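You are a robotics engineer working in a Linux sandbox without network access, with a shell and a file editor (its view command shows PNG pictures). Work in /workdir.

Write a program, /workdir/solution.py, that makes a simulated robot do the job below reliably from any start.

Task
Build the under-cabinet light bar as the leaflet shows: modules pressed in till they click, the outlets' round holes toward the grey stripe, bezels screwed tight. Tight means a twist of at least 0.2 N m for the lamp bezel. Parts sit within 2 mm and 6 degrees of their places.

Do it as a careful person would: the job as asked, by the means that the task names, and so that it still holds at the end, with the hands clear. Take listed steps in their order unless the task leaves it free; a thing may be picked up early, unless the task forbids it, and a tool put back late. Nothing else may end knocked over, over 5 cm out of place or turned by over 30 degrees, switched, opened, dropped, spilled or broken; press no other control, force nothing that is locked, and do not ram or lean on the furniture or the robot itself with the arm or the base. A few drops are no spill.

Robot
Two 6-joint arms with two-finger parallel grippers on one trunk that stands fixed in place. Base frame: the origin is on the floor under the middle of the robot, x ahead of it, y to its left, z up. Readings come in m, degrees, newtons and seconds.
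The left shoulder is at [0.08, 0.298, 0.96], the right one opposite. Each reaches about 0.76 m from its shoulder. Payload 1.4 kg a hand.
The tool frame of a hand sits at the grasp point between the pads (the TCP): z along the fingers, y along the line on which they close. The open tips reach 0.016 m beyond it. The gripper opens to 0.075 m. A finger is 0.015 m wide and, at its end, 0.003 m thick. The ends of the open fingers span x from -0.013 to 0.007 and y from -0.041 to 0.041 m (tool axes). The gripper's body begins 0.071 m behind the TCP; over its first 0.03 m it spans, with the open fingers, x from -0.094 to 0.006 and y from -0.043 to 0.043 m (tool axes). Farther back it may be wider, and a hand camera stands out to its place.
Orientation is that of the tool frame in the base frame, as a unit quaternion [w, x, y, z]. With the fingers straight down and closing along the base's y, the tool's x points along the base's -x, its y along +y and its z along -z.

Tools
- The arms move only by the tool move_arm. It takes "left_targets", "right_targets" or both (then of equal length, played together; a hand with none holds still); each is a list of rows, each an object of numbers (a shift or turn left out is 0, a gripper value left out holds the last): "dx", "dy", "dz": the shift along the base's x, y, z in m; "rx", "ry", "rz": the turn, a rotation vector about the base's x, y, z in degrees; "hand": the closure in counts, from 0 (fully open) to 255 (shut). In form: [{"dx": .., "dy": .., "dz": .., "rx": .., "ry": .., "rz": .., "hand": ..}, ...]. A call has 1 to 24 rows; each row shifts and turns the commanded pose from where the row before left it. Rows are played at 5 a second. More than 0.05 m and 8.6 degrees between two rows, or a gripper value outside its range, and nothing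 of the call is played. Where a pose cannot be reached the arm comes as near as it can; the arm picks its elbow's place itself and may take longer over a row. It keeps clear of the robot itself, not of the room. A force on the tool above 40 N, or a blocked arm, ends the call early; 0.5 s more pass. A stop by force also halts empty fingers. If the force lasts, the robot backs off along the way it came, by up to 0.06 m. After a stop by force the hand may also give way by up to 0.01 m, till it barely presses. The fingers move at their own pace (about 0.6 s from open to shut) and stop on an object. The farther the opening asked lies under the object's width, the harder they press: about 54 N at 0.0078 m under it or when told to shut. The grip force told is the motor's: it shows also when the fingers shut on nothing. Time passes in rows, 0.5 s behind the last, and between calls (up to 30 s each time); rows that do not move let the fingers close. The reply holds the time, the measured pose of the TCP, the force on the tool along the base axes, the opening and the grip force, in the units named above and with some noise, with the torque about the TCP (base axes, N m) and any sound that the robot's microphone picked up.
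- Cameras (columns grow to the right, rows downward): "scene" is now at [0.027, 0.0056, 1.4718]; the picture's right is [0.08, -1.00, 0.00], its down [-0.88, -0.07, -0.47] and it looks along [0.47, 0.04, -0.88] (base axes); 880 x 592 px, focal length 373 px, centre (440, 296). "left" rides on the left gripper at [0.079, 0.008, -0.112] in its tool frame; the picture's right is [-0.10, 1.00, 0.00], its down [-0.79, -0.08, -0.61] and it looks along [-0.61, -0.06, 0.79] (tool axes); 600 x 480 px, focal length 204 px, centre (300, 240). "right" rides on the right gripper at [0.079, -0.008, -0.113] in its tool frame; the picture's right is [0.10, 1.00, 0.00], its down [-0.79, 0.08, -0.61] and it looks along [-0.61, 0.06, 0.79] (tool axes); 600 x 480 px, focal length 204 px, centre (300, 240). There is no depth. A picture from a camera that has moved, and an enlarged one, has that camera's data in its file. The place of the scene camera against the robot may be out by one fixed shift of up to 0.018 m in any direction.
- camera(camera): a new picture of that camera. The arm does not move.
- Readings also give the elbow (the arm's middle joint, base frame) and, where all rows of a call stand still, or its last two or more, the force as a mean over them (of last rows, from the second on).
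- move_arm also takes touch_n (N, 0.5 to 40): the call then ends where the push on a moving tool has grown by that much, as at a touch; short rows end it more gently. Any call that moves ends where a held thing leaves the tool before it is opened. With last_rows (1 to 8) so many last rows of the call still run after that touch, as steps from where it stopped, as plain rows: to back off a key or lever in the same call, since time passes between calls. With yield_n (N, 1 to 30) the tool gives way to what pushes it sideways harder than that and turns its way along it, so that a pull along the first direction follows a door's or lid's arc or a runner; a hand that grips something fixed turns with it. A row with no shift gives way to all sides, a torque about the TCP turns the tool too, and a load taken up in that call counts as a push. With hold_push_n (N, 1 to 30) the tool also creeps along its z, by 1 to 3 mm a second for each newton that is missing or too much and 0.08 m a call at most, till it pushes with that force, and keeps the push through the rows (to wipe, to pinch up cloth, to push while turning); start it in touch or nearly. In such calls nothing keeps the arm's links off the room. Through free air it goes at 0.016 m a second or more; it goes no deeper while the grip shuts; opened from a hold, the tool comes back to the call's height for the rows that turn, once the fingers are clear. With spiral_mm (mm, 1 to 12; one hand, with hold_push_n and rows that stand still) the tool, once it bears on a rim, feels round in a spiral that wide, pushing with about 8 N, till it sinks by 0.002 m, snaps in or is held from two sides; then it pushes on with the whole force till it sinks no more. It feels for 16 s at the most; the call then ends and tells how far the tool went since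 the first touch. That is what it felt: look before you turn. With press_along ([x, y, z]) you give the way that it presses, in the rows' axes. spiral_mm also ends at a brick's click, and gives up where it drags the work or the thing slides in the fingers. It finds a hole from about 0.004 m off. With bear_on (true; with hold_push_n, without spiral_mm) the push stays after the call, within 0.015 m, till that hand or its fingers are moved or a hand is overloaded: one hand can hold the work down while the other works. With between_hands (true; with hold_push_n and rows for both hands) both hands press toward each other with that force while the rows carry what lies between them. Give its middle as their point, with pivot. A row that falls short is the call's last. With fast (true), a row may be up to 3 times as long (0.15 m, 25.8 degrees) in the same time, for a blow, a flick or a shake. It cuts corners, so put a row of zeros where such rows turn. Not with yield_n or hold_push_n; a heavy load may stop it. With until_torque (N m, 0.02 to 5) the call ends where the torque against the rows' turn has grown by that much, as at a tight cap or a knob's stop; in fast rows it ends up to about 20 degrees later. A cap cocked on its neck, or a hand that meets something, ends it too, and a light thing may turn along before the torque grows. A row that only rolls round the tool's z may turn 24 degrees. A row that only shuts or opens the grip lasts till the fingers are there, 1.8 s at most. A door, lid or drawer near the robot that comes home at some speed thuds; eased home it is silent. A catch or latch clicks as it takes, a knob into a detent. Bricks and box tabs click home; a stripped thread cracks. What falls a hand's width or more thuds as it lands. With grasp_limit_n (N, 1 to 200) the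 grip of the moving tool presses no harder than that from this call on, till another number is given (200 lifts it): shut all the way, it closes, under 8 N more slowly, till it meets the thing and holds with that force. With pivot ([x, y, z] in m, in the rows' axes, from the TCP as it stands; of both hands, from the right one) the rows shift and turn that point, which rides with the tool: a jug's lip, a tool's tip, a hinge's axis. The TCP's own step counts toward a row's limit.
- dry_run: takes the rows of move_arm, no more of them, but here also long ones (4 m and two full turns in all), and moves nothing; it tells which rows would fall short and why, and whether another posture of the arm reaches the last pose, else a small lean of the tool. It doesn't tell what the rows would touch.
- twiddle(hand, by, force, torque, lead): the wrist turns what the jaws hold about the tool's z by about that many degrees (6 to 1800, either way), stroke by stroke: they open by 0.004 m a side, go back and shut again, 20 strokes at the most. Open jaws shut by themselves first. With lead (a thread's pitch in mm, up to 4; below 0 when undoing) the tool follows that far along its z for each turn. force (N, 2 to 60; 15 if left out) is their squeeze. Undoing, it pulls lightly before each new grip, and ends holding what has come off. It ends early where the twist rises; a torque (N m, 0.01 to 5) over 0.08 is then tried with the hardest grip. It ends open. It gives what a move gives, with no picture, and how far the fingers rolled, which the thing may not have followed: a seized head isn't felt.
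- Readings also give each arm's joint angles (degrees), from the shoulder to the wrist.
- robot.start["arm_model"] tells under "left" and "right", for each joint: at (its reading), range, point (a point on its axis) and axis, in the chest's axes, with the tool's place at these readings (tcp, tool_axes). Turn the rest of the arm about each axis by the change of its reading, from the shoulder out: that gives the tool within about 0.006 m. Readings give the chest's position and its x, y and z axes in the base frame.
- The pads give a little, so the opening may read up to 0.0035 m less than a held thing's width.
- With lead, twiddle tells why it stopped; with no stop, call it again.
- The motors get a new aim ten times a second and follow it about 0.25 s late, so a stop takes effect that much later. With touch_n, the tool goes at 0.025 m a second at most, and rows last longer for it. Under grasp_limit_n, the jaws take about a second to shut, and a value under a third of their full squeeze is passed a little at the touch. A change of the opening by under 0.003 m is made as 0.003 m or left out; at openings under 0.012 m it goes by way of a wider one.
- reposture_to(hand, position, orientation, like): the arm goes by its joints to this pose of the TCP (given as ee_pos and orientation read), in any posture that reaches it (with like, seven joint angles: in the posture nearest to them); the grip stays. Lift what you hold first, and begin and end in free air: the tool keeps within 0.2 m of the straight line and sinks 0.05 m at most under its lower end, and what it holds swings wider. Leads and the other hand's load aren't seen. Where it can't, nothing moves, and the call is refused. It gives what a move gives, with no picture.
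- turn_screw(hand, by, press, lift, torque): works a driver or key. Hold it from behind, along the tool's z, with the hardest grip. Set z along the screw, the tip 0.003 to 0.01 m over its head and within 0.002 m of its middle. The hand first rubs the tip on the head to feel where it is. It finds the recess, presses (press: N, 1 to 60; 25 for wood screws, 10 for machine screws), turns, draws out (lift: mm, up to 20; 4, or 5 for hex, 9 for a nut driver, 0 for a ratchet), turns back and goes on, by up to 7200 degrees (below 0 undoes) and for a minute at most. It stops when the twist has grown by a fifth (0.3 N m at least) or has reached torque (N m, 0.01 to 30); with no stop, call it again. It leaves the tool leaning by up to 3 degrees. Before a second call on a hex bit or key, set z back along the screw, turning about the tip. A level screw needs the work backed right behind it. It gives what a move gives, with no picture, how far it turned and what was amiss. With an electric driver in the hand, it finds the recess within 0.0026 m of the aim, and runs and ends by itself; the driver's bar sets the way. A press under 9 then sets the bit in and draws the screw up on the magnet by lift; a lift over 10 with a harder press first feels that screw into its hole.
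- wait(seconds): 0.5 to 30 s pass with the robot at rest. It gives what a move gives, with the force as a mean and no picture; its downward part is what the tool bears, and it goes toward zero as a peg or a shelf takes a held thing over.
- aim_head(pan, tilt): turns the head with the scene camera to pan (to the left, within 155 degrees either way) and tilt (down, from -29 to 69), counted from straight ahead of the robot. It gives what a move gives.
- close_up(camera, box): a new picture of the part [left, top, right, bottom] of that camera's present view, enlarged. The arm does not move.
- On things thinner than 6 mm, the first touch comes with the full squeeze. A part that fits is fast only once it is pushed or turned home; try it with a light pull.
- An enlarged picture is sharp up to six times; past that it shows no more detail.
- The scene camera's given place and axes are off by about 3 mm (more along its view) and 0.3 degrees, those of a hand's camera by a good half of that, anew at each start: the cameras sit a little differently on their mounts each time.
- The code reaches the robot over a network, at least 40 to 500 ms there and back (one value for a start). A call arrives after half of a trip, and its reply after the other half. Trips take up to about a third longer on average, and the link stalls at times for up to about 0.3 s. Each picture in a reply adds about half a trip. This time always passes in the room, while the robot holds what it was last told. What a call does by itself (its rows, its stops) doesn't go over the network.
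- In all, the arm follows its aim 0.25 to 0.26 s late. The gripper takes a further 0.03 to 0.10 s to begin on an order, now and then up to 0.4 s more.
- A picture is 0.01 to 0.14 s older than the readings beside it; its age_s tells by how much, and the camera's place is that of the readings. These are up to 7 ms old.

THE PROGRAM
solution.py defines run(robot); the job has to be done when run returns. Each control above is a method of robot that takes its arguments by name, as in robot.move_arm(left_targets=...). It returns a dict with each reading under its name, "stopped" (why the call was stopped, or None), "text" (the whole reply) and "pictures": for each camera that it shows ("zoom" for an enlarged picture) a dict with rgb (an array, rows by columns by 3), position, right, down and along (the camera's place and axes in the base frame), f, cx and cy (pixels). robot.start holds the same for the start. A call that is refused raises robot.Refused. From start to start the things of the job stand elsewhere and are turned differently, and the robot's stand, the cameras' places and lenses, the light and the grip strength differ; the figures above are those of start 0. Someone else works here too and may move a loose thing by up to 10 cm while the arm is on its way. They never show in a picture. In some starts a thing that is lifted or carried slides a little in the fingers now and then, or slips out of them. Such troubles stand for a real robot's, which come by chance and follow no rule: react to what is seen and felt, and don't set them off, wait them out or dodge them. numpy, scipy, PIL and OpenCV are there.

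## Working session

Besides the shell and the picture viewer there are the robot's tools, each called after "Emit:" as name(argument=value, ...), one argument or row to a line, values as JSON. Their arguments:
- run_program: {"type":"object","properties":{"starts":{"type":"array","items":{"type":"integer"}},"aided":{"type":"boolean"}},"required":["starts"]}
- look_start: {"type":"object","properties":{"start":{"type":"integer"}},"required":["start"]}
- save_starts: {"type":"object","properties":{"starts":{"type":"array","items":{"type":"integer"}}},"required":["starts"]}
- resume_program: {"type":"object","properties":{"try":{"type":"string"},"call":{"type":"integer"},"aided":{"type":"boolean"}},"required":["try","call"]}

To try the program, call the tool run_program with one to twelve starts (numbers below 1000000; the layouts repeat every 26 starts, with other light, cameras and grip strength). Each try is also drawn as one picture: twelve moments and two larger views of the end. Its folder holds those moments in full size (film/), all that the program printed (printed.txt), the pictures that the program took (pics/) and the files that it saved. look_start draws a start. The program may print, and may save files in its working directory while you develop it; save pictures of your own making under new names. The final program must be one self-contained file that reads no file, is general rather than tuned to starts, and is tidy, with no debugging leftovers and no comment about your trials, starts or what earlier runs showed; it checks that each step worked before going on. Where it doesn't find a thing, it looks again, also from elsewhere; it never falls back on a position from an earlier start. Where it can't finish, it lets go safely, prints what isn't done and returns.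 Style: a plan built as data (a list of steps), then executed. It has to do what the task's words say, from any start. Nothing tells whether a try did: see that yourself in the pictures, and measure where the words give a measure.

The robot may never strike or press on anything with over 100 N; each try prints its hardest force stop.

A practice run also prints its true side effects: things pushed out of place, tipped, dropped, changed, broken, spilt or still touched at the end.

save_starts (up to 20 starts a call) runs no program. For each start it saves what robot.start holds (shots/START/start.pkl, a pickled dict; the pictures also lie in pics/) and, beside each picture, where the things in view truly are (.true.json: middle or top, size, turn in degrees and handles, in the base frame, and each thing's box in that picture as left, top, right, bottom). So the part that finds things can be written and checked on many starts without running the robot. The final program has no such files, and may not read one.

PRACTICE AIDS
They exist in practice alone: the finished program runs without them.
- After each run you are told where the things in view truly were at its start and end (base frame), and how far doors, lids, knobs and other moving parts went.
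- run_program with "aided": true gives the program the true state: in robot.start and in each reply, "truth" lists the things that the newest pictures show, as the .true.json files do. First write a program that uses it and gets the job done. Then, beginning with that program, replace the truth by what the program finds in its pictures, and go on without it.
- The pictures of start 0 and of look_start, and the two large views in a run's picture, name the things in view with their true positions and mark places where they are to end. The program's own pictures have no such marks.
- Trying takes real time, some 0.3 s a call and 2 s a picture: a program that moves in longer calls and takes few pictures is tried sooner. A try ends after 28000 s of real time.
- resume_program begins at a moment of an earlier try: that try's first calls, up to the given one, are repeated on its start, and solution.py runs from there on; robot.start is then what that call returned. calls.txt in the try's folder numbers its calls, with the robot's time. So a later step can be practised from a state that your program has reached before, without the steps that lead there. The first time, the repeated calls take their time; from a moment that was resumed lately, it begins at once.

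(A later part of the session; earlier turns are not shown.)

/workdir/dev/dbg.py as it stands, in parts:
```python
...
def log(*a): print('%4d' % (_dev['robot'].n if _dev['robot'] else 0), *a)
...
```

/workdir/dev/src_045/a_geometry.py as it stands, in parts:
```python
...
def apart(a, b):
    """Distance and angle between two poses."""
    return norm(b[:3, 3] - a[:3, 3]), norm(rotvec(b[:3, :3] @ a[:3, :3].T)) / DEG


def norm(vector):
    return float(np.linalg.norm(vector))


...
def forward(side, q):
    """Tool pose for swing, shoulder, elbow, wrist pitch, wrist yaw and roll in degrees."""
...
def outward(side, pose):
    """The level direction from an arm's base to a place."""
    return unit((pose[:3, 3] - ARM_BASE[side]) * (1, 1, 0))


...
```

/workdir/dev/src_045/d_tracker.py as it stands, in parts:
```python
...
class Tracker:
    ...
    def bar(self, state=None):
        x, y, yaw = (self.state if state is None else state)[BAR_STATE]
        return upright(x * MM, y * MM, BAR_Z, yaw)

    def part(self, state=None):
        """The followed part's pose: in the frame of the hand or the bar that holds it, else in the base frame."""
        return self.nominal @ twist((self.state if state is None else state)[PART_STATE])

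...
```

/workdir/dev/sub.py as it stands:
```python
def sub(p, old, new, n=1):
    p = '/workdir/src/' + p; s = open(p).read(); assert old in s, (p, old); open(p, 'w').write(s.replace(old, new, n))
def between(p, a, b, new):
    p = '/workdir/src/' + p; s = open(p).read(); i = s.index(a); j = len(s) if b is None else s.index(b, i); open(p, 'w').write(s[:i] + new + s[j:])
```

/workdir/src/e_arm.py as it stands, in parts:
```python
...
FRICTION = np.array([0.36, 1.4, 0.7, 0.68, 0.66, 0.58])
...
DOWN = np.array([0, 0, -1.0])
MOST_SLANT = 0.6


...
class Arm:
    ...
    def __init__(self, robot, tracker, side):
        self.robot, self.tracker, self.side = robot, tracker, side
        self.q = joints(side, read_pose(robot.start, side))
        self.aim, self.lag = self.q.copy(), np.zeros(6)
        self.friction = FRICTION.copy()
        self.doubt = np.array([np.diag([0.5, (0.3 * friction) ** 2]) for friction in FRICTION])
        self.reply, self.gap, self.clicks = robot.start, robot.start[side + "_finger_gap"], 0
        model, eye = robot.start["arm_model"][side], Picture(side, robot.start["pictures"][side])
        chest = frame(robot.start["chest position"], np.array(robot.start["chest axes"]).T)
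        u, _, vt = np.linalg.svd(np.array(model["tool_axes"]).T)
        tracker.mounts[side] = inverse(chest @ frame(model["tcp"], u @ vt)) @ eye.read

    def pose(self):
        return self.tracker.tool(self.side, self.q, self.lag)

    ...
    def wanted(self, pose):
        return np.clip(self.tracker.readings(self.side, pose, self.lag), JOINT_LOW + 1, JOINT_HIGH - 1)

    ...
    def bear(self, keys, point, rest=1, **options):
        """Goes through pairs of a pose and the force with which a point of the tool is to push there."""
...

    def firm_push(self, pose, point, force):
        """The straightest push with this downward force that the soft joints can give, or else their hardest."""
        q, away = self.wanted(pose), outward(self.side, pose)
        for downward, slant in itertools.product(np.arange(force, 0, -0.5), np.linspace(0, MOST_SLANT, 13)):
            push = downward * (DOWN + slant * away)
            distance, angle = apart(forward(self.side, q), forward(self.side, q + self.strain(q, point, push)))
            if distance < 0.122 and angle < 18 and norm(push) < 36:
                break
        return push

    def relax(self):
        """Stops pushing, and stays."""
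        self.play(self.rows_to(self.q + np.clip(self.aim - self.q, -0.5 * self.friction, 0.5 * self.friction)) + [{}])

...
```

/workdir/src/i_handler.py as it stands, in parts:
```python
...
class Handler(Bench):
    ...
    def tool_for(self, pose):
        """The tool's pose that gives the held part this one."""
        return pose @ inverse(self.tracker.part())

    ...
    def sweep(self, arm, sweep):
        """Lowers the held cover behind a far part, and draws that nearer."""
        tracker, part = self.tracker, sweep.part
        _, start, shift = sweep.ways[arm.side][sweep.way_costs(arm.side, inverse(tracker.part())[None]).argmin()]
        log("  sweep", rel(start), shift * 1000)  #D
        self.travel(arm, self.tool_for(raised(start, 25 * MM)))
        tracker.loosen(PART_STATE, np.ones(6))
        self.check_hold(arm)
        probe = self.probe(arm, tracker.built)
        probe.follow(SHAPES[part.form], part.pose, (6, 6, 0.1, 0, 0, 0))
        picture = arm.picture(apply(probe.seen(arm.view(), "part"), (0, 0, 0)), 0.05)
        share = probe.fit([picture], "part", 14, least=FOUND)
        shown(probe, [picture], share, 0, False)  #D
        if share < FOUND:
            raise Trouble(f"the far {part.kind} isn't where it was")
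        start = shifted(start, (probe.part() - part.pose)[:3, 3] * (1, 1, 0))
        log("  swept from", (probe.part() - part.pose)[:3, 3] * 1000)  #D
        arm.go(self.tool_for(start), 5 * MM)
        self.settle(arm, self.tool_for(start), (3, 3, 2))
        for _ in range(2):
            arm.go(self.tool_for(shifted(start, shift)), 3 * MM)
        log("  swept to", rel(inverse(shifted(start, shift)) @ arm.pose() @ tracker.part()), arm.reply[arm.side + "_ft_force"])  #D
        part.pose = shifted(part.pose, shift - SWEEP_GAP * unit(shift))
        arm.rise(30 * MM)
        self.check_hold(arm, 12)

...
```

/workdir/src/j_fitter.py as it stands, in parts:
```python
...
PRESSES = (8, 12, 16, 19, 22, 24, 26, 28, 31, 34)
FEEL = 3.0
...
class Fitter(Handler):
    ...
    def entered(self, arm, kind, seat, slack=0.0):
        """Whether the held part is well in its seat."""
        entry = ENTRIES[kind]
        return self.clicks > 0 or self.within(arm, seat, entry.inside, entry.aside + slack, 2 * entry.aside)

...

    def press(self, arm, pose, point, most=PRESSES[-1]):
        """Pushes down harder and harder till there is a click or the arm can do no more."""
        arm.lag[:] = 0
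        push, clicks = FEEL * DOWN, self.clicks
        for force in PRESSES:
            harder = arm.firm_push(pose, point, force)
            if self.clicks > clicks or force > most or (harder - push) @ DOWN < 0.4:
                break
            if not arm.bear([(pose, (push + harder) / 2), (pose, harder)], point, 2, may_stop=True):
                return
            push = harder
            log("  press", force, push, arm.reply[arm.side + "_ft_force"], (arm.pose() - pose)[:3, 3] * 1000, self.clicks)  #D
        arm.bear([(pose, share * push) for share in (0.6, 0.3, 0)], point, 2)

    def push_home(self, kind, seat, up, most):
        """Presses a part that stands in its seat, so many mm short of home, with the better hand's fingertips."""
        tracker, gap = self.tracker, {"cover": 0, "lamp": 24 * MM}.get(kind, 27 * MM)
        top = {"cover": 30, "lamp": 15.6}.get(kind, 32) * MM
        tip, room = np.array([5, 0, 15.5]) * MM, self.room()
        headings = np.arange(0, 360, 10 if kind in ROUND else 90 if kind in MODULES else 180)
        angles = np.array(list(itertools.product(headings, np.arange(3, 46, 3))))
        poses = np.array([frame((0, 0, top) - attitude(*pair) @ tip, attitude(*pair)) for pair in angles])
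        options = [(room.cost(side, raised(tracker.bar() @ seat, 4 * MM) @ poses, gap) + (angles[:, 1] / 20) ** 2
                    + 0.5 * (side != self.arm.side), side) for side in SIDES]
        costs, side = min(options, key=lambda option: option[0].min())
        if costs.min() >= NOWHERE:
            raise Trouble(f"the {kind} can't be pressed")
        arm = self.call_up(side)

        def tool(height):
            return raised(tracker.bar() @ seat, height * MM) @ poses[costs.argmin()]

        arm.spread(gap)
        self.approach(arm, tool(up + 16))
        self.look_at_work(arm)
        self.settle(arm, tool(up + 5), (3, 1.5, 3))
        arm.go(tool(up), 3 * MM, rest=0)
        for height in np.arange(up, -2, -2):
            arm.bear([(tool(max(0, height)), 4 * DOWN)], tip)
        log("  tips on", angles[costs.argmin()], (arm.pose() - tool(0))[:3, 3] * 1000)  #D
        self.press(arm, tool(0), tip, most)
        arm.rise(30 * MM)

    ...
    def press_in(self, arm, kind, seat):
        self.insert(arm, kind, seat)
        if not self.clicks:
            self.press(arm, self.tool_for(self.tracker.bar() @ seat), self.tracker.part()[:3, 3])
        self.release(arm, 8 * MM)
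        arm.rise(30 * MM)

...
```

```bash
cd /workdir; grep -n -E "press|HARD|HOLD|=====|stopped|blocked|tips on" runs/048_start21/out.txt | head -120; grep -n -i "blocked" runs/048_start21/calls.txt | head
```

```text
5:  30 ===== USB module
30:  64   press 8 [ 0.  0. -8.] [-5.6, -2.4, 9.7] [-0.7 -0.2 -0.7] 0
31:  65   ** stopped in row 4 (right hand): the arm was blocked; the commanded pose is now the measured one
37:  78   tips on [180  45] [-0.2  0.1  1.3]
38:  79   press 8 [ 0.  0. -8.] [-2.2, -0.8, 9.2] [-1.  -0.5 -0.3] 0
39:  80   ** stopped in row 4 (right hand): the arm was blocked (hand on something outside); the commanded pose is now the measured one
44:  94 ===== USB module
56: 120   tips on [180  45] [ 0.7 -0.5  1.3]
57: 121   press 8 [ 0.  0. -8.] [-8.7, -4.9, 11.5] [-0.1  0.1 -0.6] 0
58: 122   ** stopped in row 4 (right hand): the arm was blocked (hand on something outside); the commanded pose is now the measured one
63: 136 ===== USB module
73: 156   tips on [180  45] [ 0.2 -0.5  0.9]
74: 157   press 8 [ 0.  0. -8.] [-9.5, -5.4, 11.5] [ 0.2 -0.6 -0.8] 0
75: 158   press 12 [  0.   0. -12.] [-8.2, -4.1, 16.4] [-1.  -1.  -1.7] 0
77: 159   ** stopped in row 4 (right hand): the arm was blocked (hand on something outside); the commanded pose is now the measured one
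80: 160 ===== switch
113: 209   press 8 [ 0.  0. -8.] [-3.7, -1.9, 8.9] [-0.9  0.  -1. ] 0
114: 210   press 12 [  0.   0. -12.] [-5.0, -1.9, 15.0] [-1.7 -0.5 -1.9] 0
115: 211   press 16 [  2.2   0.8 -16. ] [-5.9, -2.5, 18.8] [-1.9 -0.1 -2.1] 0
117: 212   press 19 [  4.4   1.7 -19. ] [-11.2, -4.1, 21.5] [-2.1 -0.1 -3.4] 1
122: 218 ===== middle lamp
146: 253   press 8 [ 0.  0. -8.] [0.7, -1.0, 11.7] [-0.7 -0.9 -0.6] 0
147: 254   press 12 [  1.1  -0.5 -12. ] [-0.2, -0.4, 15.7] [-1.4 -0.7 -2.9] 0
148: 255   press 16 [  5.   -2.5 -16. ] [-4.0, 1.2, 17.2] [-1.3 -1.2 -3.4] 0
149: 256   press 19 [  8.5  -4.2 -19. ] [-8.9, 5.1, 20.3] [-1.2 -1.  -4.1] 0
151: 257   press 22 [ 11.6  -5.7 -21.5] [-11.2, 5.7, 22.5] [-0.3 -0.9 -7.1] 1
```

```bash
cd /workdir; for r in runs/042_* runs/043_* runs/044_*; do echo $r; awk '/=====/{name=$0} /  press /{last=$0} /(: done|sits)/{if(last!=""){print name " :: " last; last=""}}' $r/out.txt | cut -c1-170; done | head -120
```

```text
runs/042_start62
 411 ===== first outlet ::  471   press 31 [ 12.8  -5.5 -31. ] [-13.9, 5.7, 30.9] [-1.7  0.3 -7.5] 0
 477 ===== second outlet ::  546   press 22 [  5.8  -3.1 -22. ] [-7.3, 4.0, 25.6] [-1.1  0.3 -2.8] 1
 552 ===== USB module ::  615   press 22 [  5.1   2.1 -22. ] [-6.5, -2.1, 22.3] [-1.4  0.  -5.1] 1
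 621 ===== switch ::  651   press 16 [  0.   0. -16.] [0.0, -1.5, 17.6] [-2.5 -0.1 -5.2] 1
 657 ===== left lamp ::  740   press 12 [  0.   0. -12.] [-3.9, 0.8, 15.4] [-1.5  1.  -0. ] 1
 746 ===== middle lamp ::  808   press 19 [  5.1   2.6 -19. ] [-7.8, -4.4, 21.6] [-1.4 -0.9 -4.2] 1
 814 ===== right lamp ::  845   press 16 [  0.   0. -16.] [2.2, -0.3, 18.0] [-2.7 -1.1 -4.1] 1
runs/042_start63
 149 ===== first outlet ::  181   press 19 [  0.9  -0.4 -19. ] [-2.7, 2.7, 20.1] [-2.4  1.6 -5.6] 1
 204 ===== second outlet ::  257   press 19 [  1.6  -1.  -19. ] [0.4, -0.9, 20.9] [-2.2  0.7 -5.3] 1
 263 ===== USB module ::  303   press 22 [  1.    0.4 -22. ] [-2.0, 0.3, 20.7] [ 0.3 -1.7 -5. ] 1
 309 ===== switch ::  338   press 19 [  0.   0. -19.] [2.2, -0.7, 19.6] [-1.  -0.3 -4.2] 1
 344 ===== left lamp ::  378   press 19 [  0.   0. -19.] [-3.2, 0.4, 20.1] [-2.3  1.6 -4.2] 1
 384 ===== middle lamp ::  418   press 19 [  2.5   1.4 -19. ] [-3.5, -1.5, 20.0] [-2.4 -0.1 -4.4] 1
 424 ===== right lamp ::  456   press 22 [  0.   0. -22.] [-0.8, -0.6, 22.9] [-4.5 -1.  -5.8] 1
runs/042_start83
 200 ===== first outlet ::  241   press 19 [  3.1   2.2 -19. ] [-4.0, -1.8, 19.5] [-2.5  1.6 -5.6] 1
 247 ===== second outlet ::  303   press 22 [  3.7   2.3 -22. ] [-5.8, -3.5, 22.0] [-2.3  0.  -6.2] 1
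 309 ===== USB module ::  341   press 22 [  0.   0. -22.] [-2.7, -0.1, 22.0] [-2.9 -1.7 -6.3] 1
 347 ===== switch ::  377   press 16 [  0.   0. -16.] [0.1, 0.2, 16.9] [-1.3  0.1 -4.3] 1
 383 ===== left lamp ::  418   press 19 [  0.9  -0.4 -19. ] [0.1, 0.8, 21.3] [-3.2  1.3 -4.8] 1
 424 ===== middle lamp ::  461   press 16 [  0.   0. -16.] [-0.7, -0.5, 16.6] [-3.4 -0.3 -4.1] 1
 467 ===== right lamp ::  524   press 22 [  0.   0. -22.] [0.1, -0.9, 22.3] [-4.2 -0.1 -6. ] 1
runs/042_start90
 193 ===== first outlet ::  255   press 22 [  3.3  -0.4 -22. ] [-2.3, 0.2, 21.7] [-2.2  1.5 -7. ] 1
 261 ===== second outlet ::  321   press 19 [  2.8  -0.6 -19. ] [-4.7, 2.3, 18.2] [-2.9 -0.8 -6.6] 1
 327 ===== USB module ::  360   press 22 [  7.   -3.3 -22. ] [-6.8, 3.5, 22.0] [-0.4 -0.5 -7.4] 1
 366 ===== switch ::  401   press 22 [  8.6  -4.9 -22. ] [-6.6, 5.2, 22.2] [-1.  -2.3 -7.3] 1
 407 ===== left lamp ::  469   press 19 [  0.9  -0.  -19. ] [-0.3, 0.2, 18.9] [-3.2  1.  -5.9] 1
 475 ===== middle lamp ::  508   press 19 [  3.6  -1.2 -19. ] [-3.6, 1.0, 19.3] [-1.4  0.9 -6.7] 1
 514 ===== right lamp ::  551   press 19 [  5.1   2.5 -19. ] [-7.5, -3.2, 18.9] [-2.7  0.4 -7.3] 1
runs/043_start13
runs/043_start14
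 252 ===== first outlet ::  284   press 22 [  5.4   3.8 -22. ] [-4.1, -2.8, 21.2] [-2.2  1.7 -6. ] 1
 290 ===== second outlet ::  392   press 16 [  0.7   0.4 -16. ] [1.4, 1.8, 16.8] [-3.6  0.1 -5.8] 1
 398 ===== USB module ::  429   press 22 [  1.    0.4 -22. ] [-1.3, -0.2, 22.3] [-2.7  0.1 -6.2] 1
 435 ===== switch ::  486   press 16 [  0.   0. -16.] [0.7, 0.2, 16.7] [-1.5 -0.7 -4.5] 1
 492 ===== left lamp ::  525   press 16 [  0.   0. -16.] [2.2, -0.8, 17.6] [-2.6  1.  -4. ] 1
 531 ===== middle lamp ::  566   press 12 [  0.   0. -12.] [1.8, 0.5, 15.1] [-1.5 -0.2 -2.9] 1
 572 ===== right lamp ::  605   press 16 [  0.   0. -16.] [0.6, -0.5, 16.6] [-1.8 -0.7 -3.4] 1
runs/043_start15
 197 ===== first outlet ::  230   press 16 [  0.   0. -16.] [-5.0, 1.6, 16.9] [-0.9  0.6 -3.1] 1
 236 ===== second outlet ::  295   press 22 [  1.   -0.5 -22. ] [-2.0, 1.3, 23.2] [-4.2  2.  -4.9] 1
 301 ===== USB module ::  331   press 16 [  0.   0. -16.] [-2.1, 0.1, 17.6] [-2.8 -1.4 -2.7] 1
 337 ===== switch ::  388   press 19 [  0.   0. -19.] [-2.6, -2.0, 20.6] [-2.9 -0.9 -3.9] 1
 438 ===== left lamp ::  476   press 19 [  0.   0. -19.] [-2.7, 0.0, 21.6] [-2.3  1.2 -2.1] 1
 482 ===== middle lamp ::  515   press 16 [  1.4  -0.8 -16. ] [-2.9, 1.9, 16.5] [-2.3  2.  -2.6] 1
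 521 ===== right lamp ::  556   press 16 [  0.   0. -16.] [-1.7, -1.0, 18.0] [-2.5 -0.7 -2. ] 1
runs/043_start16
 399 ===== first outlet ::  451   press 16 [  0.   0. -16.] [-7.5, 1.0, 18.3] [-1.4 -0.5 -2.8] 1
 457 ===== second outlet ::  525   press 22 [  0.   0. -22.] [-5.5, 1.3, 23.9] [-2.1 -0.6 -2.8] 1
 531 ===== USB module ::  571   press 19 [  4.5   3.5 -19. ] [-3.3, 1.5, 20.2] [-1.6  0.1 -5.3] 1
 577 ===== switch ::  635   press 22 [  2.8  -1.8 -22. ] [-8.3, 5.4, 23.3] [-1.6  0.2 -3.2] 1
 641 ===== left lamp ::  672   press 19 [  0.   0. -19.] [-2.2, 0.4, 21.3] [-2. -1. -2.] 1
 678 ===== middle lamp ::  717   press 19 [  3.5  -1.4 -19. ] [-5.6, 2.7, 21.4] [-2.4  0.5 -2.4] 1
 723 ===== right lamp ::  759   press 12 [  0.   0. -12.] [-0.5, 1.2, 13.6] [-2.7  0.5 -2. ] 1
runs/044_start17
 324 ===== first outlet ::  385   press 22 [  5.   -2.2 -22. ] [-9.4, 4.9, 24.0] [-2.  -1.1 -3.9] 1
 391 ===== second outlet ::  448   press 19 [  3.4  -1.8 -19. ] [-8.6, 4.7, 21.8] [-2.1  0.  -3.9] 1
 454 ===== USB module ::  490   press 25 [  7.    2.8 -25. ] [-12.4, -4.8, 24.0] [-1.3  0.5 -5.5] 1
 496 ===== switch ::  527   press 19 [  1.8   0.6 -19. ] [-0.3, 1.4, 20.6] [-2.5  0.5 -5.2] 1
 568 ===== left lamp ::  652   press 19 [  2.7  -0.8 -19. ] [-3.1, 1.3, 20.5] [-2.1  0.8 -3.5] 1
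 658 ===== middle lamp ::  695   press 19 [  4.2   2.2 -19. ] [-3.2, -2.4, 20.1] [-2.3 -0.4 -4.4] 1
 701 ===== right lamp ::  761   press 16 [  0.   0. -16.] [-1.2, -0.6, 17.3] [-3.5 -0.6 -4.1] 1
runs/044_start18
 106 ===== first outlet ::  167   press 19 [  0.9  -0.4 -19. ] [0.7, -1.6, 18.9] [-3.6  0.1 -6.6] 1
 210 ===== USB module ::  240   press 16 [  0.   0. -16.] [-6.2, -2.3, 15.4] [-2.2 -1.4 -5.3] 1
 246 ===== switch ::  279   press 22 [  1.    0.4 -22. ] [1.2, 0.2, 21.0] [-3.4  0.5 -6.7] 1
 285 ===== left lamp ::  341   press 22 [  1.   -0.4 -22. ] [-1.8, -1.1, 21.8] [-4.1 -0.2 -6.1] 1
 347 ===== middle lamp ::  384   press 19 [  4.6  -3.3 -19. ] [-4.4, 3.1, 19.0] [-1.8  0.1 -4.9] 1
 390 ===== right lamp ::  458   press 16 [  0.   0. -16.] [1.4, 0.1, 16.4] [-2.1  0.1 -3.4] 1
runs/044_start19
 138 ===== first outlet ::  202   press 22 [  0.   0. -22.] [-3.6, 1.5, 21.1] [-3.  -0.2 -5.3] 1
 208 ===== second outlet ::  268   press 22 [  0.   0. -22.] [-1.1, 1.7, 22.3] [-3.7 -0.4 -5.4] 1
 274 ===== USB module ::  351   press 19 [  2.4  -1.5 -19. ] [-5.9, 2.8, 18.9] [-2.3 -0.6 -5.3] 1
 357 ===== switch ::  391   press 22 [  2.9   1.6 -22. ] [-3.9, -1.7, 22.3] [-1.2 -0.9 -3.4] 1
 397 ===== left lamp ::  457   press 16 [  0.   0. -16.] [-1.6, 0.4, 16.4] [-1.5  0.7 -3.4] 1
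 463 ===== middle lamp ::  496   press 22 [  2.  -1. -22.] [-1.7, 0.6, 22.6] [-3.3  0.5 -4.4] 1
 502 ===== right lamp ::  538   press 19 [  6.5  -5.6 -19. ] [-6.8, 5.6, 20.8] [-1.7 -0.4 -4.4] 1
runs/044_start39
 223 ===== first outlet ::  283   press 16 [  0.8  -0.2 -16. ] [1.0, -1.5, 17.3] [-2.7  0.3 -6.1] 1
 289 ===== second outlet ::  353   press 16 [  0.8  -0.3 -16. ] [1.9, 0.2, 16.9] [-2.7  0.  -6.2] 1
 387 ===== USB module ::  460   press 19 [  6.6  -3.8 -19. ] [-6.3, 3.8, 18.9] [-2.1 -0.4 -5.8] 0
 482 ===== switch ::  514   press 19 [  3.4   1.7 -19. ] [-7.1, -4.3, 21.8] [-1.5 -0.2 -5.2] 1
 520 ===== left lamp ::  577   press 16 [  0.   0. -16.] [1.3, -0.7, 16.6] [-3.3  1.2 -5.3] 1
 583 ===== middle lamp ::  619   press 22 [  6.   -2.7 -22. ] [-4.2, 2.0, 23.4] [-2.  -0.1 -6.4] 1
 625 ===== right lamp ::  662   press 19 [  1.8   0.7 -19. ] [-0.9, -0.4, 20.6] [-2.1 -1.4 -4.9] 1
```

```bash
cd /workdir; awk '$1>=455 && $1<=477' runs/042_start62/out.txt | cut -c1-200 | head -50; echo; awk '$1>=452 && $1<=482' runs/044_start39/out.txt | cut -c1-200 | head -50; sed -n 5,80p runs/048_start21/out.txt | cut -c1-200
```

```text
 455   bear [ 0.5 -2.5 19.6  4.5  4.7 -0.1] [ 1.2 -1.9 -3. ]
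 456   bear [ 1.5 -1.  20.3  4.7  4.5  0.1] [ 2.7 -1.3 -3. ]
 457   bear [1.3 0.6 4.8 0.1 0.3 1.1] [ 1.1 -0.5 -3. ]
 458   sunk [-0.9 -1.   4.1 -0.1  0.1  1.1] 0.0
 459   sunk [-1.1 -0.9  2.7  0.1  0.2  1.4] 0.0
 460   sunk [-1.2 -0.9  2.7  0.1  0.2  1.4] 0.0
 463   look 0.84 [-1.4 -0.1  0.3 -0.3  0.3  0.7] bar 0.85 [576.4 -29.4   0.1]
 463   in? [-1.5 -0.1  2.2  0.   0.3 -0.4]
 464   press 8 [ 0.  0. -8.] [-2.8, 2.3, 9.1] [-0.4  0.6 -0.3] 0
 465   press 12 [  0.   0. -12.] [-2.4, 2.2, 13.1] [-1.3  0.8 -0.8] 0
 466   press 16 [  0.7  -0.3 -16. ] [-5.2, 3.8, 18.4] [-2.   1.2 -1.9] 0
 467   press 19 [  2.6  -1.1 -19. ] [-6.6, 3.5, 21.0] [-1.5  0.8 -1.4] 0
 468   press 22 [  5.1  -2.2 -22. ] [-7.5, 3.8, 23.4] [-1.2  0.4 -1.9] 0
 469   press 25 [  8.   -3.5 -25. ] [-10.9, 4.5, 26.0] [-0.9 -0.1 -2. ] 0
 470   press 28 [ 10.3  -4.4 -28. ] [-12.8, 5.7, 27.8] [-2.2 -0.4 -7. ] 0
 471   press 31 [ 12.8  -5.5 -31. ] [-13.9, 5.7, 30.9] [-1.7  0.3 -7.5] 0
 474   ** heard: snap
 477   look 0.77 [-0.6  0.1 -0.2 -0.1 -0.3 -1. ] bar 0.90 [576.3 -29.    0.1]
 477   sits [-0.6  0.1 -0.2 -0.1 -0.3 -1. ]
 477 CKPT 3 t=787
 477 ===== second outlet
 477 choose outlet [688.4 -93.  160.1] right [ 17.3  75.  187.5  45.   10.    0. ]

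 452   sunk [-0.5  2.   8.1 -0.5 -0.7  1.6] 2.5
 453   sunk [-0.6  1.2  0.6 -1.3 -0.7  2.2] 2.5
 456   look 0.68 [-2.1  0.8 -0.2  0.5  3.9  1.9] bar 0.81 [574.3  69.3   0. ]
 456   in? [ 0.7  0.5  3.8 -1.1 -0.8  1.4]
 457   press 8 [ 0.  0. -8.] [-4.5, 2.9, 10.4] [-2.2  0.1 -0.8] 0
 458   press 12 [  0.5  -0.3 -12. ] [-1.4, 2.4, 13.0] [-3.7 -0.1 -5.2] 0
 459   press 16 [  3.5  -2.  -16. ] [-2.2, 0.6, 15.6] [-3.2 -0.6 -5.5] 0
 460   press 19 [  6.6  -3.8 -19. ] [-6.3, 3.8, 18.9] [-2.1 -0.4 -5.8] 0
 466   look 0.78 [0.5 0.  1.2 0.  0.3 0.5] bar 0.86 [574.1  69.4   0. ]
 466   sits [0.5 0.  1.2 0.  0.3 0.5]
 471   look 0.75 [0.3 0.1 1.3 0.  0.3 0.6] bar 0.94 [575.8  69.7   0. ]
 471   settle [-3.6 -3.3 12.4]
 472   settle [ 0.4 -1.3  2.6]
 475   tips on [ 0 33] [-0.4 -0.5  1.4]
 476   press 8 [ 0.  0. -8.] [-0.3, 0.0, 10.0] [-1.2 -0.6 -0.2] 0
 477   press 12 [  0.   0. -12.] [-2.5, 1.2, 14.5] [-2.7 -1.1 -2. ] 0
 478   press 16 [  1.4  -0.8 -16. ] [-1.0, -0.3, 18.4] [-2.2 -1.1 -3.3] 0
 479   press 19 [  3.3  -1.9 -19. ] [-2.5, -0.2, 20.5] [-2.1 -1.9 -3.7] 0
 480   ** heard: snap
 480   press 22 [  6.7  -3.8 -22. ] [-9.0, 5.1, 22.7] [-2.2 -2.1 -5.1] 1
 482 CKPT 5 t=753
 482 ===== switch
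 482 choose switch [ 343.8 -116.8  160.1] right [  5.6  56.  180.   42.    0.    0. ]
  30 ===== USB module
  30 choose usb [ 694.1 -280.7  150. ] right [ 24.4  56.  180.   51.    0.    0. ]
  36   look 0.73 [-2.1 -1.  -0.   0.  -0.  -0.5] bar 0.83 [624.3  19.8   0.1]
  36   sighted usb [-2.1 -1.  -0.   0.  -0.  -0.5] facing 1.00
  36   settle [-8.3 -2.3 12. ]
  37   settle [-1.1 -1.1  0.8]
  39   look 0.77 [-1.9 -0.9 -0.  -0.  -0.  -0.5]
  39   settle [ 0.9 -2.1  3.7]
  40   settle [-0.7 -3.9 -5.8]
  42   settle [ 2.7 -1.4  5.3]
  43   settle [ 2.  -0.9  3.3]
  44   settle [ 1.5 -1.   1.8]
  45   shut 34.0
  47   look 0.77 [ 0.4 -0.1 -0.3  0.2  0.4 -0.3]
  47   mount cost 18.4 of 24.9 held [-2.9 -0.2  0.7 -0.3  0.2 -0. ]
  47   lead [ 0.7 -0.7  0. ] [10.3  2.9]
  52   look 0.71 [ 0.2 -0.  -0.2  0.3  1.3 -0.2] bar 0.93 [623.7  20.3  -0. ]
  55   bear [-2.6  2.  21.   4.9  4.7 -0.2] [ 0.  0. -3.]
  56   bear [ 0.2 -1.3 21.1  4.7  4.6 -0.7] [ 1.2 -1.  -3. ]
  57   bear [ 2.6 -3.7 15.8  4.5  4.4 -1.1] [ 1.9 -1.3 -3. ]
  58   bear [-0.4 -0.4  4.2  1.1  1.  -0.1] [ 0.  0. -3.]
  59   sunk [-0.6 -0.1  1.4 -0.6  0.2 -0.1] 0.0
  60   sunk [-0.6 -0.2  1.4 -0.5  0.2  0. ] 0.0
  63   look 0.80 [ 0.5 -0.1 -0.1  0.1  1.2 -0.1] bar 0.81 [623.7  20.4  -0. ]
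  63   in? [-1.4 -0.1  1.2 -0.9  0.2  0.1]
  64   press 8 [ 0.  0. -8.] [-5.6, -2.4, 9.7] [-0.7 -0.2 -0.7] 0
  65   ** stopped in row 4 (right hand): the arm was blocked; the commanded pose is now the measured one
  70   look 0.81 [-0.7  0.1  1.1  0.1 -0.2 -0.1] bar 0.85 [624.   20.5  -0.1]
  70   sits [-0.7  0.1  1.1  0.1 -0.2 -0.1]
  74   look 0.86 [-0.7  0.   1.1  0.  -0.2 -0.1] bar 0.90 [623.5  20.8   0. ]
  74   settle [ 2.1  3.2 16.6]
  75   settle [0.3 0.  1.6]
  78   tips on [180  45] [-0.2  0.1  1.3]
  79   press 8 [ 0.  0. -8.] [-2.2, -0.8, 9.2] [-1.  -0.5 -0.3] 0
  80   ** stopped in row 4 (right hand): the arm was blocked (hand on something outside); the commanded pose is now the measured one
USB module: the usb hasn't clicked
  81 CKPT t1 t=119
  94 head: bar 0.86 0.86 [624.1  19.9   0. ] [624.1  19.9   0. ]
  94 survey 18 switch(558,-255) lamp(774,263) lamp(541,291) lamp(505,216) cover(780,-270)? cover(373,64) outlet(361,-198) outlet(435,-43) reflector(465,-120) reflector(480,121) reflector(458,39) lens(
  94 ===== USB module
 101   look 0.80 [ 1.8  1.1  0.7 -0.5 -0.7  0.4] bar 0.91 [624.4  19.5   0. ]
 101   sits [ 1.8  1.1  2.2 -0.5 -0.7  0.4]
 105   look 0.79 [ 1.9  1.2  0.7 -0.5 -0.7  0.4] bar 0.92 [624.4  20.   -0.1]
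 105   sits [ 1.9  1.2  2.2 -0.5 -0.7  0.4]
 109   look 0.83 [ 0.1 -0.3 -0.6  0.  -0.4  0.1] bar 0.92 [623.7  20.6  -0. ]
 109   sits [ 0.1 -0.3  0.9  0.  -0.4  0.1]
 111   look 0.83 [-0.1 -0.4  0.8 -0.  -0.2 -0.1] bar 0.92 [623.6  20.6  -0. ]
 111   sits [-0.1 -0.4  0.8 -0.  -0.2 -0.1]
 116   look 0.85 [ 0.3  0.3  1.3  0.1 -0.3 -0.3] bar 0.87 [623.1  21.1   0. ]
 116   settle [-0.3 -1.4  7. ]
 117   settle [-1.7 -0.6 -1.6]
 120   tips on [180  45] [ 0.7 -0.5  1.3]
 121   press 8 [ 0.  0. -8.] [-8.7, -4.9, 11.5] [-0.1  0.1 -0.6] 0
 122   ** stopped in row 4 (right hand): the arm was blocked (hand on something outside); the commanded pose is now the measured one
USB module: the usb hasn't clicked
 123 CKPT t2 t=184
 136 head: bar 0.86 0.86 [624.1  20.    0. ] [624.1  20.    0. ]
 136 survey 18 switch(558,-255) lamp(541,291) lamp(774,263) lamp(505,216) cover(780,-270)? cover(373,64) outlet(361,-198) outlet(435,-42) reflector(465,-120) reflector(480,121) reflector(458,39) lens(
 136 ===== USB module
 143   look 0.87 [-0.4 -0.1 -0.6 -0.1 -0.1  0.9] bar 0.92 [625.   19.9   0. ]
 143   sits [-0.4 -0.1  0.9 -0.1 -0.1  0.9]
 145   look 0.87 [-0.3 -0.   0.9  0.  -0.1  0.8] bar 0.90 [625.1  19.9   0. ]
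 145   sits [-0.3 -0.   0.9  0.  -0.1  0.8]
 150   look 0.87 [ 0.1  0.2  1.2  0.1 -0.2  0.8] bar 0.88 [623.   20.3  -0. ]
 150   settle [ 6.3 -3.1 13.9]
 151   settle [2.6 0.2 4.3]
 152   settle [ 2.  -0.1  3.7]
 153   settle [ 2.  -0.3  3. ]
 156   tips on [180  45] [ 0.2 -0.5  0.9]
 157   press 8 [ 0.  0. -8.] [-9.5, -5.4, 11.5] [ 0.2 -0.6 -0.8] 0
 158   press 12 [  0.   0. -12.] [-8.2, -4.1, 16.4] [-1.  -1.  -1.7] 0
 159   ** heard: snap
 159   ** stopped in row 4 (right hand): the arm was blocked (hand on something outside); the commanded pose is now the measured one
USB module: done
 160 CKPT 1 t=242
 160 ===== switch
```

```bash
cd /workdir; cat > /tmp/edit49.py <<'EOF'
exec(open('/workdir/dev/sub.py').read())
sub('e_arm.py', "MOST_SLANT = 0.6\n", "MOST_PUSH = 36\n")
sub('e_arm.py', "        self.friction = FRICTION.copy()\n", "        self.friction, self.safe_strain = FRICTION.copy(), 0.93\n")
between('e_arm.py', "    def firm_push(", "    def relax(", '''    def firm_push(self, pose, point, force, most_slant):
        """The straightest push with this downward force that doesn't strain the soft joints till the arm stops."""
        q, away = self.wanted(pose), outward(self.side, pose)

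        def strain(push):
            distance, angle = apart(forward(self.side, q), forward(self.side, q + self.strain(q, point, push)))
            return max(distance / 0.125, angle / 18, self.safe_strain)

        pushes = [force * (DOWN + slant * away) for slant in np.linspace(0, most_slant, 13)]
        return min((push * min(1, MOST_PUSH / norm(push)) for push in pushes), key=strain)

''')
between('j_fitter.py', "    def press(", "    def push_home(", '''    def press(self, arm, pose, point, most=PRESSES[-1]):
        """Pushes down harder and harder till there is a click or the arm can do no more."""
        arm.lag[:] = 0
        push, clicks = FEEL * DOWN, self.clicks
        for force in PRESSES:
            if self.clicks > clicks or force > most:
                break
            harder = arm.firm_push(pose, point, force, 0.6 if self.held else 0.45)
            if not arm.bear([(pose, (push + harder) / 2), (pose, harder)], point, 2, may_stop=True):
                log("  BLOCKED", force, harder, arm.safe_strain)  #D
                arm.safe_strain = max(0.6, 0.85 * arm.safe_strain)
                return
            push = harder
            log("  press", force, push, arm.reply[arm.side + "_ft_force"], (arm.pose() - pose)[:3, 3] * 1000, self.clicks)  #D
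        arm.bear([(pose, share * push) for share in (0.6, 0.3, 0)], point, 2)

''')
sub('j_fitter.py', '''        if not self.clicks:
            self.press(arm, self.tool_for(self.tracker.bar() @ seat), self.tracker.part()[:3, 3])
''', '''        for _ in range(2):
            if not self.clicks and self.entered(arm, kind, seat, 1.5):
                self.press(arm, self.tool_for(self.tracker.bar() @ seat), self.tracker.part()[:3, 3])
''')
EOF
python /tmp/edit49.py; grep -n "MOST_SLANT\|firm_push" src/*.py; grep -n "set_downs" src/*.py; grep -n "class Part" -A32 src/f_survey.py; grep -n "choose\|mount cost\|=====" runs/048_start47/out.txt | head -60
```

```text
src/e_arm.py:158:    def firm_push(self, pose, point, force, most_slant):
src/j_fitter.py:159:            harder = arm.firm_push(pose, point, force, 0.6 if self.held else 0.45)
src/f_survey.py:19:        self.form, self.pose, self.checked, self.belief, self.set_downs = form, pose, checked, 0.0, 0
src/i_handler.py:281:            allowed += (grasp.tilt / 30) ** 2 + 1 + 3 * part.set_downs
src/i_handler.py:287:            part.set_downs += 1
11:class Part:
12-    """A loose part. Its form is its kind when it is upright, else the way in which it has fallen.
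13-
14-    It is checked once that form is certain. An outlet's or a cover's yaw may be out by a half turn till it is sure.
15-    """
16-
17-    def __init__(self, form, pose, facing=1.0, checked=False):
18-        self.kind = FALLS[form].kind if form in FALLS else form
19-        self.form, self.pose, self.checked, self.belief, self.set_downs = form, pose, checked, 0.0, 0
20-        self.weigh(facing)
21-
22-    @property
23-    def sure(self):
24-        return self.checked and self.belief > 0.3
25-
26-    @property
27-    def standing(self):
28-        return self.form == self.kind and self.pose[2, 3] < TABLE_Z + 1.5 * MM and lean_of(self.pose) < 2
29-
30-    @property
31-    def middle(self):
32-        return apply(self.pose, SHAPES[self.form].middle)
33-
34-    def near(self, other, distance):
35-        return norm((self.middle - other.middle)[:2]) < distance
36-
37-    def weigh(self, facing):
38-        """Adds what a picture tells of the way it faces. Tells whether the pose stays."""
39-        belief = self.belief + facing
40-        self.pose, self.belief = self.pose if belief >= 0 else self.pose @ HALF_TURN, min(abs(belief), 1.5)
41-        return belief >= 0
42-
43-
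5:  30 ===== USB module
6:  30 choose usb [ 695.5 -279.8  150. ] right [ 26.1  56.  180.   54.    0.    0. ]
34:  67 ===== USB module
35:  67 choose usb [ 697.9 -284.1  142.5] right [ 26.9  75.  247.5  54.   -5.    0. ]
47:  81 ===== USB module
48:  81 choose usb [ 698.9 -284.1  142.5] right [ 26.9  75.  247.5  54.   -5.    0. ]
60:  96   mount cost 2035.1 of 25.2 held [-1.   1.5 -3.2  6.6  0.7 -2.6]
63: 106 choose usb [337.3 -12.9 130.4] left [ 21.  56. 180.   0.   0.   0.]
74: 124   mount cost 1018.5 of 25.0 held [ 0.5 -0.5 -0.8  0.3  0.   0.1]
77: 133 choose usb [336.8 -11.6 129.8] left [ 21.  56. 180.   0.   0.   0.]
86: 144   mount cost 1018.5 of 28.0 held [-0.4 -0.5 -0.4  0.1 -0.  -0.2]
89: 153 choose usb [335.1 -10.  130.1] left [ 21.  56. 180.   0.   0.   0.]
98: 164   mount cost 1018.5 of 31.0 held [ 1.7 -0.5  1.4  0.   0.3  0.1]
101: 173 choose usb [335.8  -9.8 130. ] left [ 21.  56. 180.   0.   0.   0.]
110: 184   mount cost 1018.5 of 34.0 held [-0.5 -0.5  0.2 -0.3  0.1  0.3]
113: 193 choose usb [337.9 -11.  130.1] left [ 21.  56. 180.   0.   0.   0.]
122: 204   mount cost 1018.5 of 37.0 held [-0.5 -0.4  0.2 -0.1 -0.1  0.1]
125: 213 choose usb [336.  -10.2 129.9] left [ 21.  56. 180.   0.   0.   0.]
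134: 224   mount cost 1018.5 of 40.0 held [ 0.9 -0.4  1.5 -0.   0.1 -0.3]
137: 233 choose usb [337.3 -11.6 130.3] left [ 21.  56. 180.   0.   0.   0.]
146: 244   mount cost 1018.5 of 43.0 held [ 1.  -0.4 -0.2 -0.1  0.1  0.1]
149: 253 choose usb [336.1 -11.6 129.9] left [ 21.  56. 180.   0.   0.   0.]
158: 264   mount cost 1018.5 of 46.0 held [ 2.6 -0.2  0.7  0.5  0.6 -0. ]
161: 273 choose usb [335.7 -10.5 130. ] left [ 21.  56. 180.   0.   0.   0.]
170: 284   mount cost 1018.5 of 49.0 held [ 1.4 -0.3  1.6 -0.   0.3 -0. ]
173: 293 choose usb [336.3 -11.3 129.8] left [ 21.  56. 180.   0.   0.   0.]
182: 304   mount cost 1018.5 of 52.0 held [ 0.5 -0.3  0.2  0.2 -0.1 -0.1]
185: 313 choose usb [334.6 -12.5 130. ] left [ 21.  56. 180.   0.   0.   0.]
194: 324   mount cost 1018.5 of 55.0 held [ 0.  -0.3  0.7  0.  -0.1 -0.1]
197: 333 choose usb [335.6  -9.7 129.8] left [ 21.  56. 180.   0.   0.   0.]
206: 344   mount cost 1018.5 of 58.0 held [ 0.3 -0.2  1.1  0.2  0.2 -0.1]
209: 353 choose usb [336.3 -11.3 130. ] left [ 21.  56. 180.   0.   0.   0.]
218: 364   mount cost 1018.5 of 61.0 held [-0.1 -0.3  0.2 -0.1 -0.  -0. ]
221: 373 choose usb [335.6 -10.5 129.9] left [ 21.  56. 180.   0.   0.   0.]
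230: 384   mount cost 1018.5 of 64.0 held [ 2.5 -0.2  0.9 -0.1  0.5  0. ]
233: 393 choose usb [336.6 -11.7 130.2] left [ 21.  56. 180.   0.   0.   0.]
242: 404   mount cost 1018.5 of 67.0 held [ 2.  -0.2  1.2  0.1  0.5 -0.1]
255: 426 ===== USB module
256: 426 choose usb [339.4 -13.1 127.5] right [ 21.  56. 270.   0.   0.   0.]
267: 438   mount cost 2018.8 of 22.0 held [ 0.5 -0.1 -1.4  0.3 -0.3 -0.3]
270: 447 choose usb [340.9 -12.7 130.3] right [ 21.  56. 270.   0.   0.   0.]
279: 458   mount cost 2018.8 of 25.0 held [-0.6 -0.1 -0.9 -0.1 -0.1  0.1]
282: 467 choose usb [337.9 -15.3 129.9] right [ 21.  56. 270.   0.   0.   0.]
291: 478   mount cost 2018.8 of 28.0 held [ 0.2 -0.   0.5 -0.1 -0.2  0.2]
294: 487 choose usb [340.3 -15.4 130.2] right [ 21.  56. 270.   0.   0.   0.]
303: 498   mount cost 2018.8 of 31.0 held [ 0.5  0.1 -2.   0.3 -0.5  0.3]
306: 507 choose usb [339.8 -15.3 129.9] right [ 21.  56. 270.   0.   0.   0.]
333: 534 ===== USB module
334: 534 choose usb [343.9 -14.5 132.4] right [ 21.3  56.  270.   15.    0.    0. ]
342: 541 choose usb [342.1 -13.6 131.3] right [ 21.3  56.  270.   15.    0.    0. ]
351: 556   mount cost 2018.5 of 22.2 held [ 0.4  0.2 -0.5  0.2  0.   0.2]
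354: 565 choose usb [332.7 -50.  129.9] right [ 21.  56. 270.   0.   0.   0.]
363: 576   mount cost 2018.8 of 25.0 held [-0.6  0.1 -0.8 -0.  -0.3 -0.2]
366: 585 choose usb [ 314.  -107.8  120. ] right [ 21.  56. 270.   0.   0.   0.]
375: 596   mount cost 2018.8 of 28.0 held [ 1.1  0.1  0.1 -0.2 -0.   0.1]
378: 605 choose usb [332.2 -48.6 129.8] right [ 21.  56. 270.   0.   0.   0.]
387: 616   mount cost 2018.8 of 31.0 held [ 0.9  0.1  0.1 -0.  -0.4  0.1]
390: 625 choose usb [331.6 -48.  130.1] right [ 21.  56. 270.   0.   0.   0.]
399: 636   mount cost 2018.8 of 34.0 held [ 1.5  0.1 -0.7 -0.1 -0.1  0.1]
402: 645 choose usb [330.3 -47.8 130.1] right [ 21.  56. 270.   0.   0.   0.]
```

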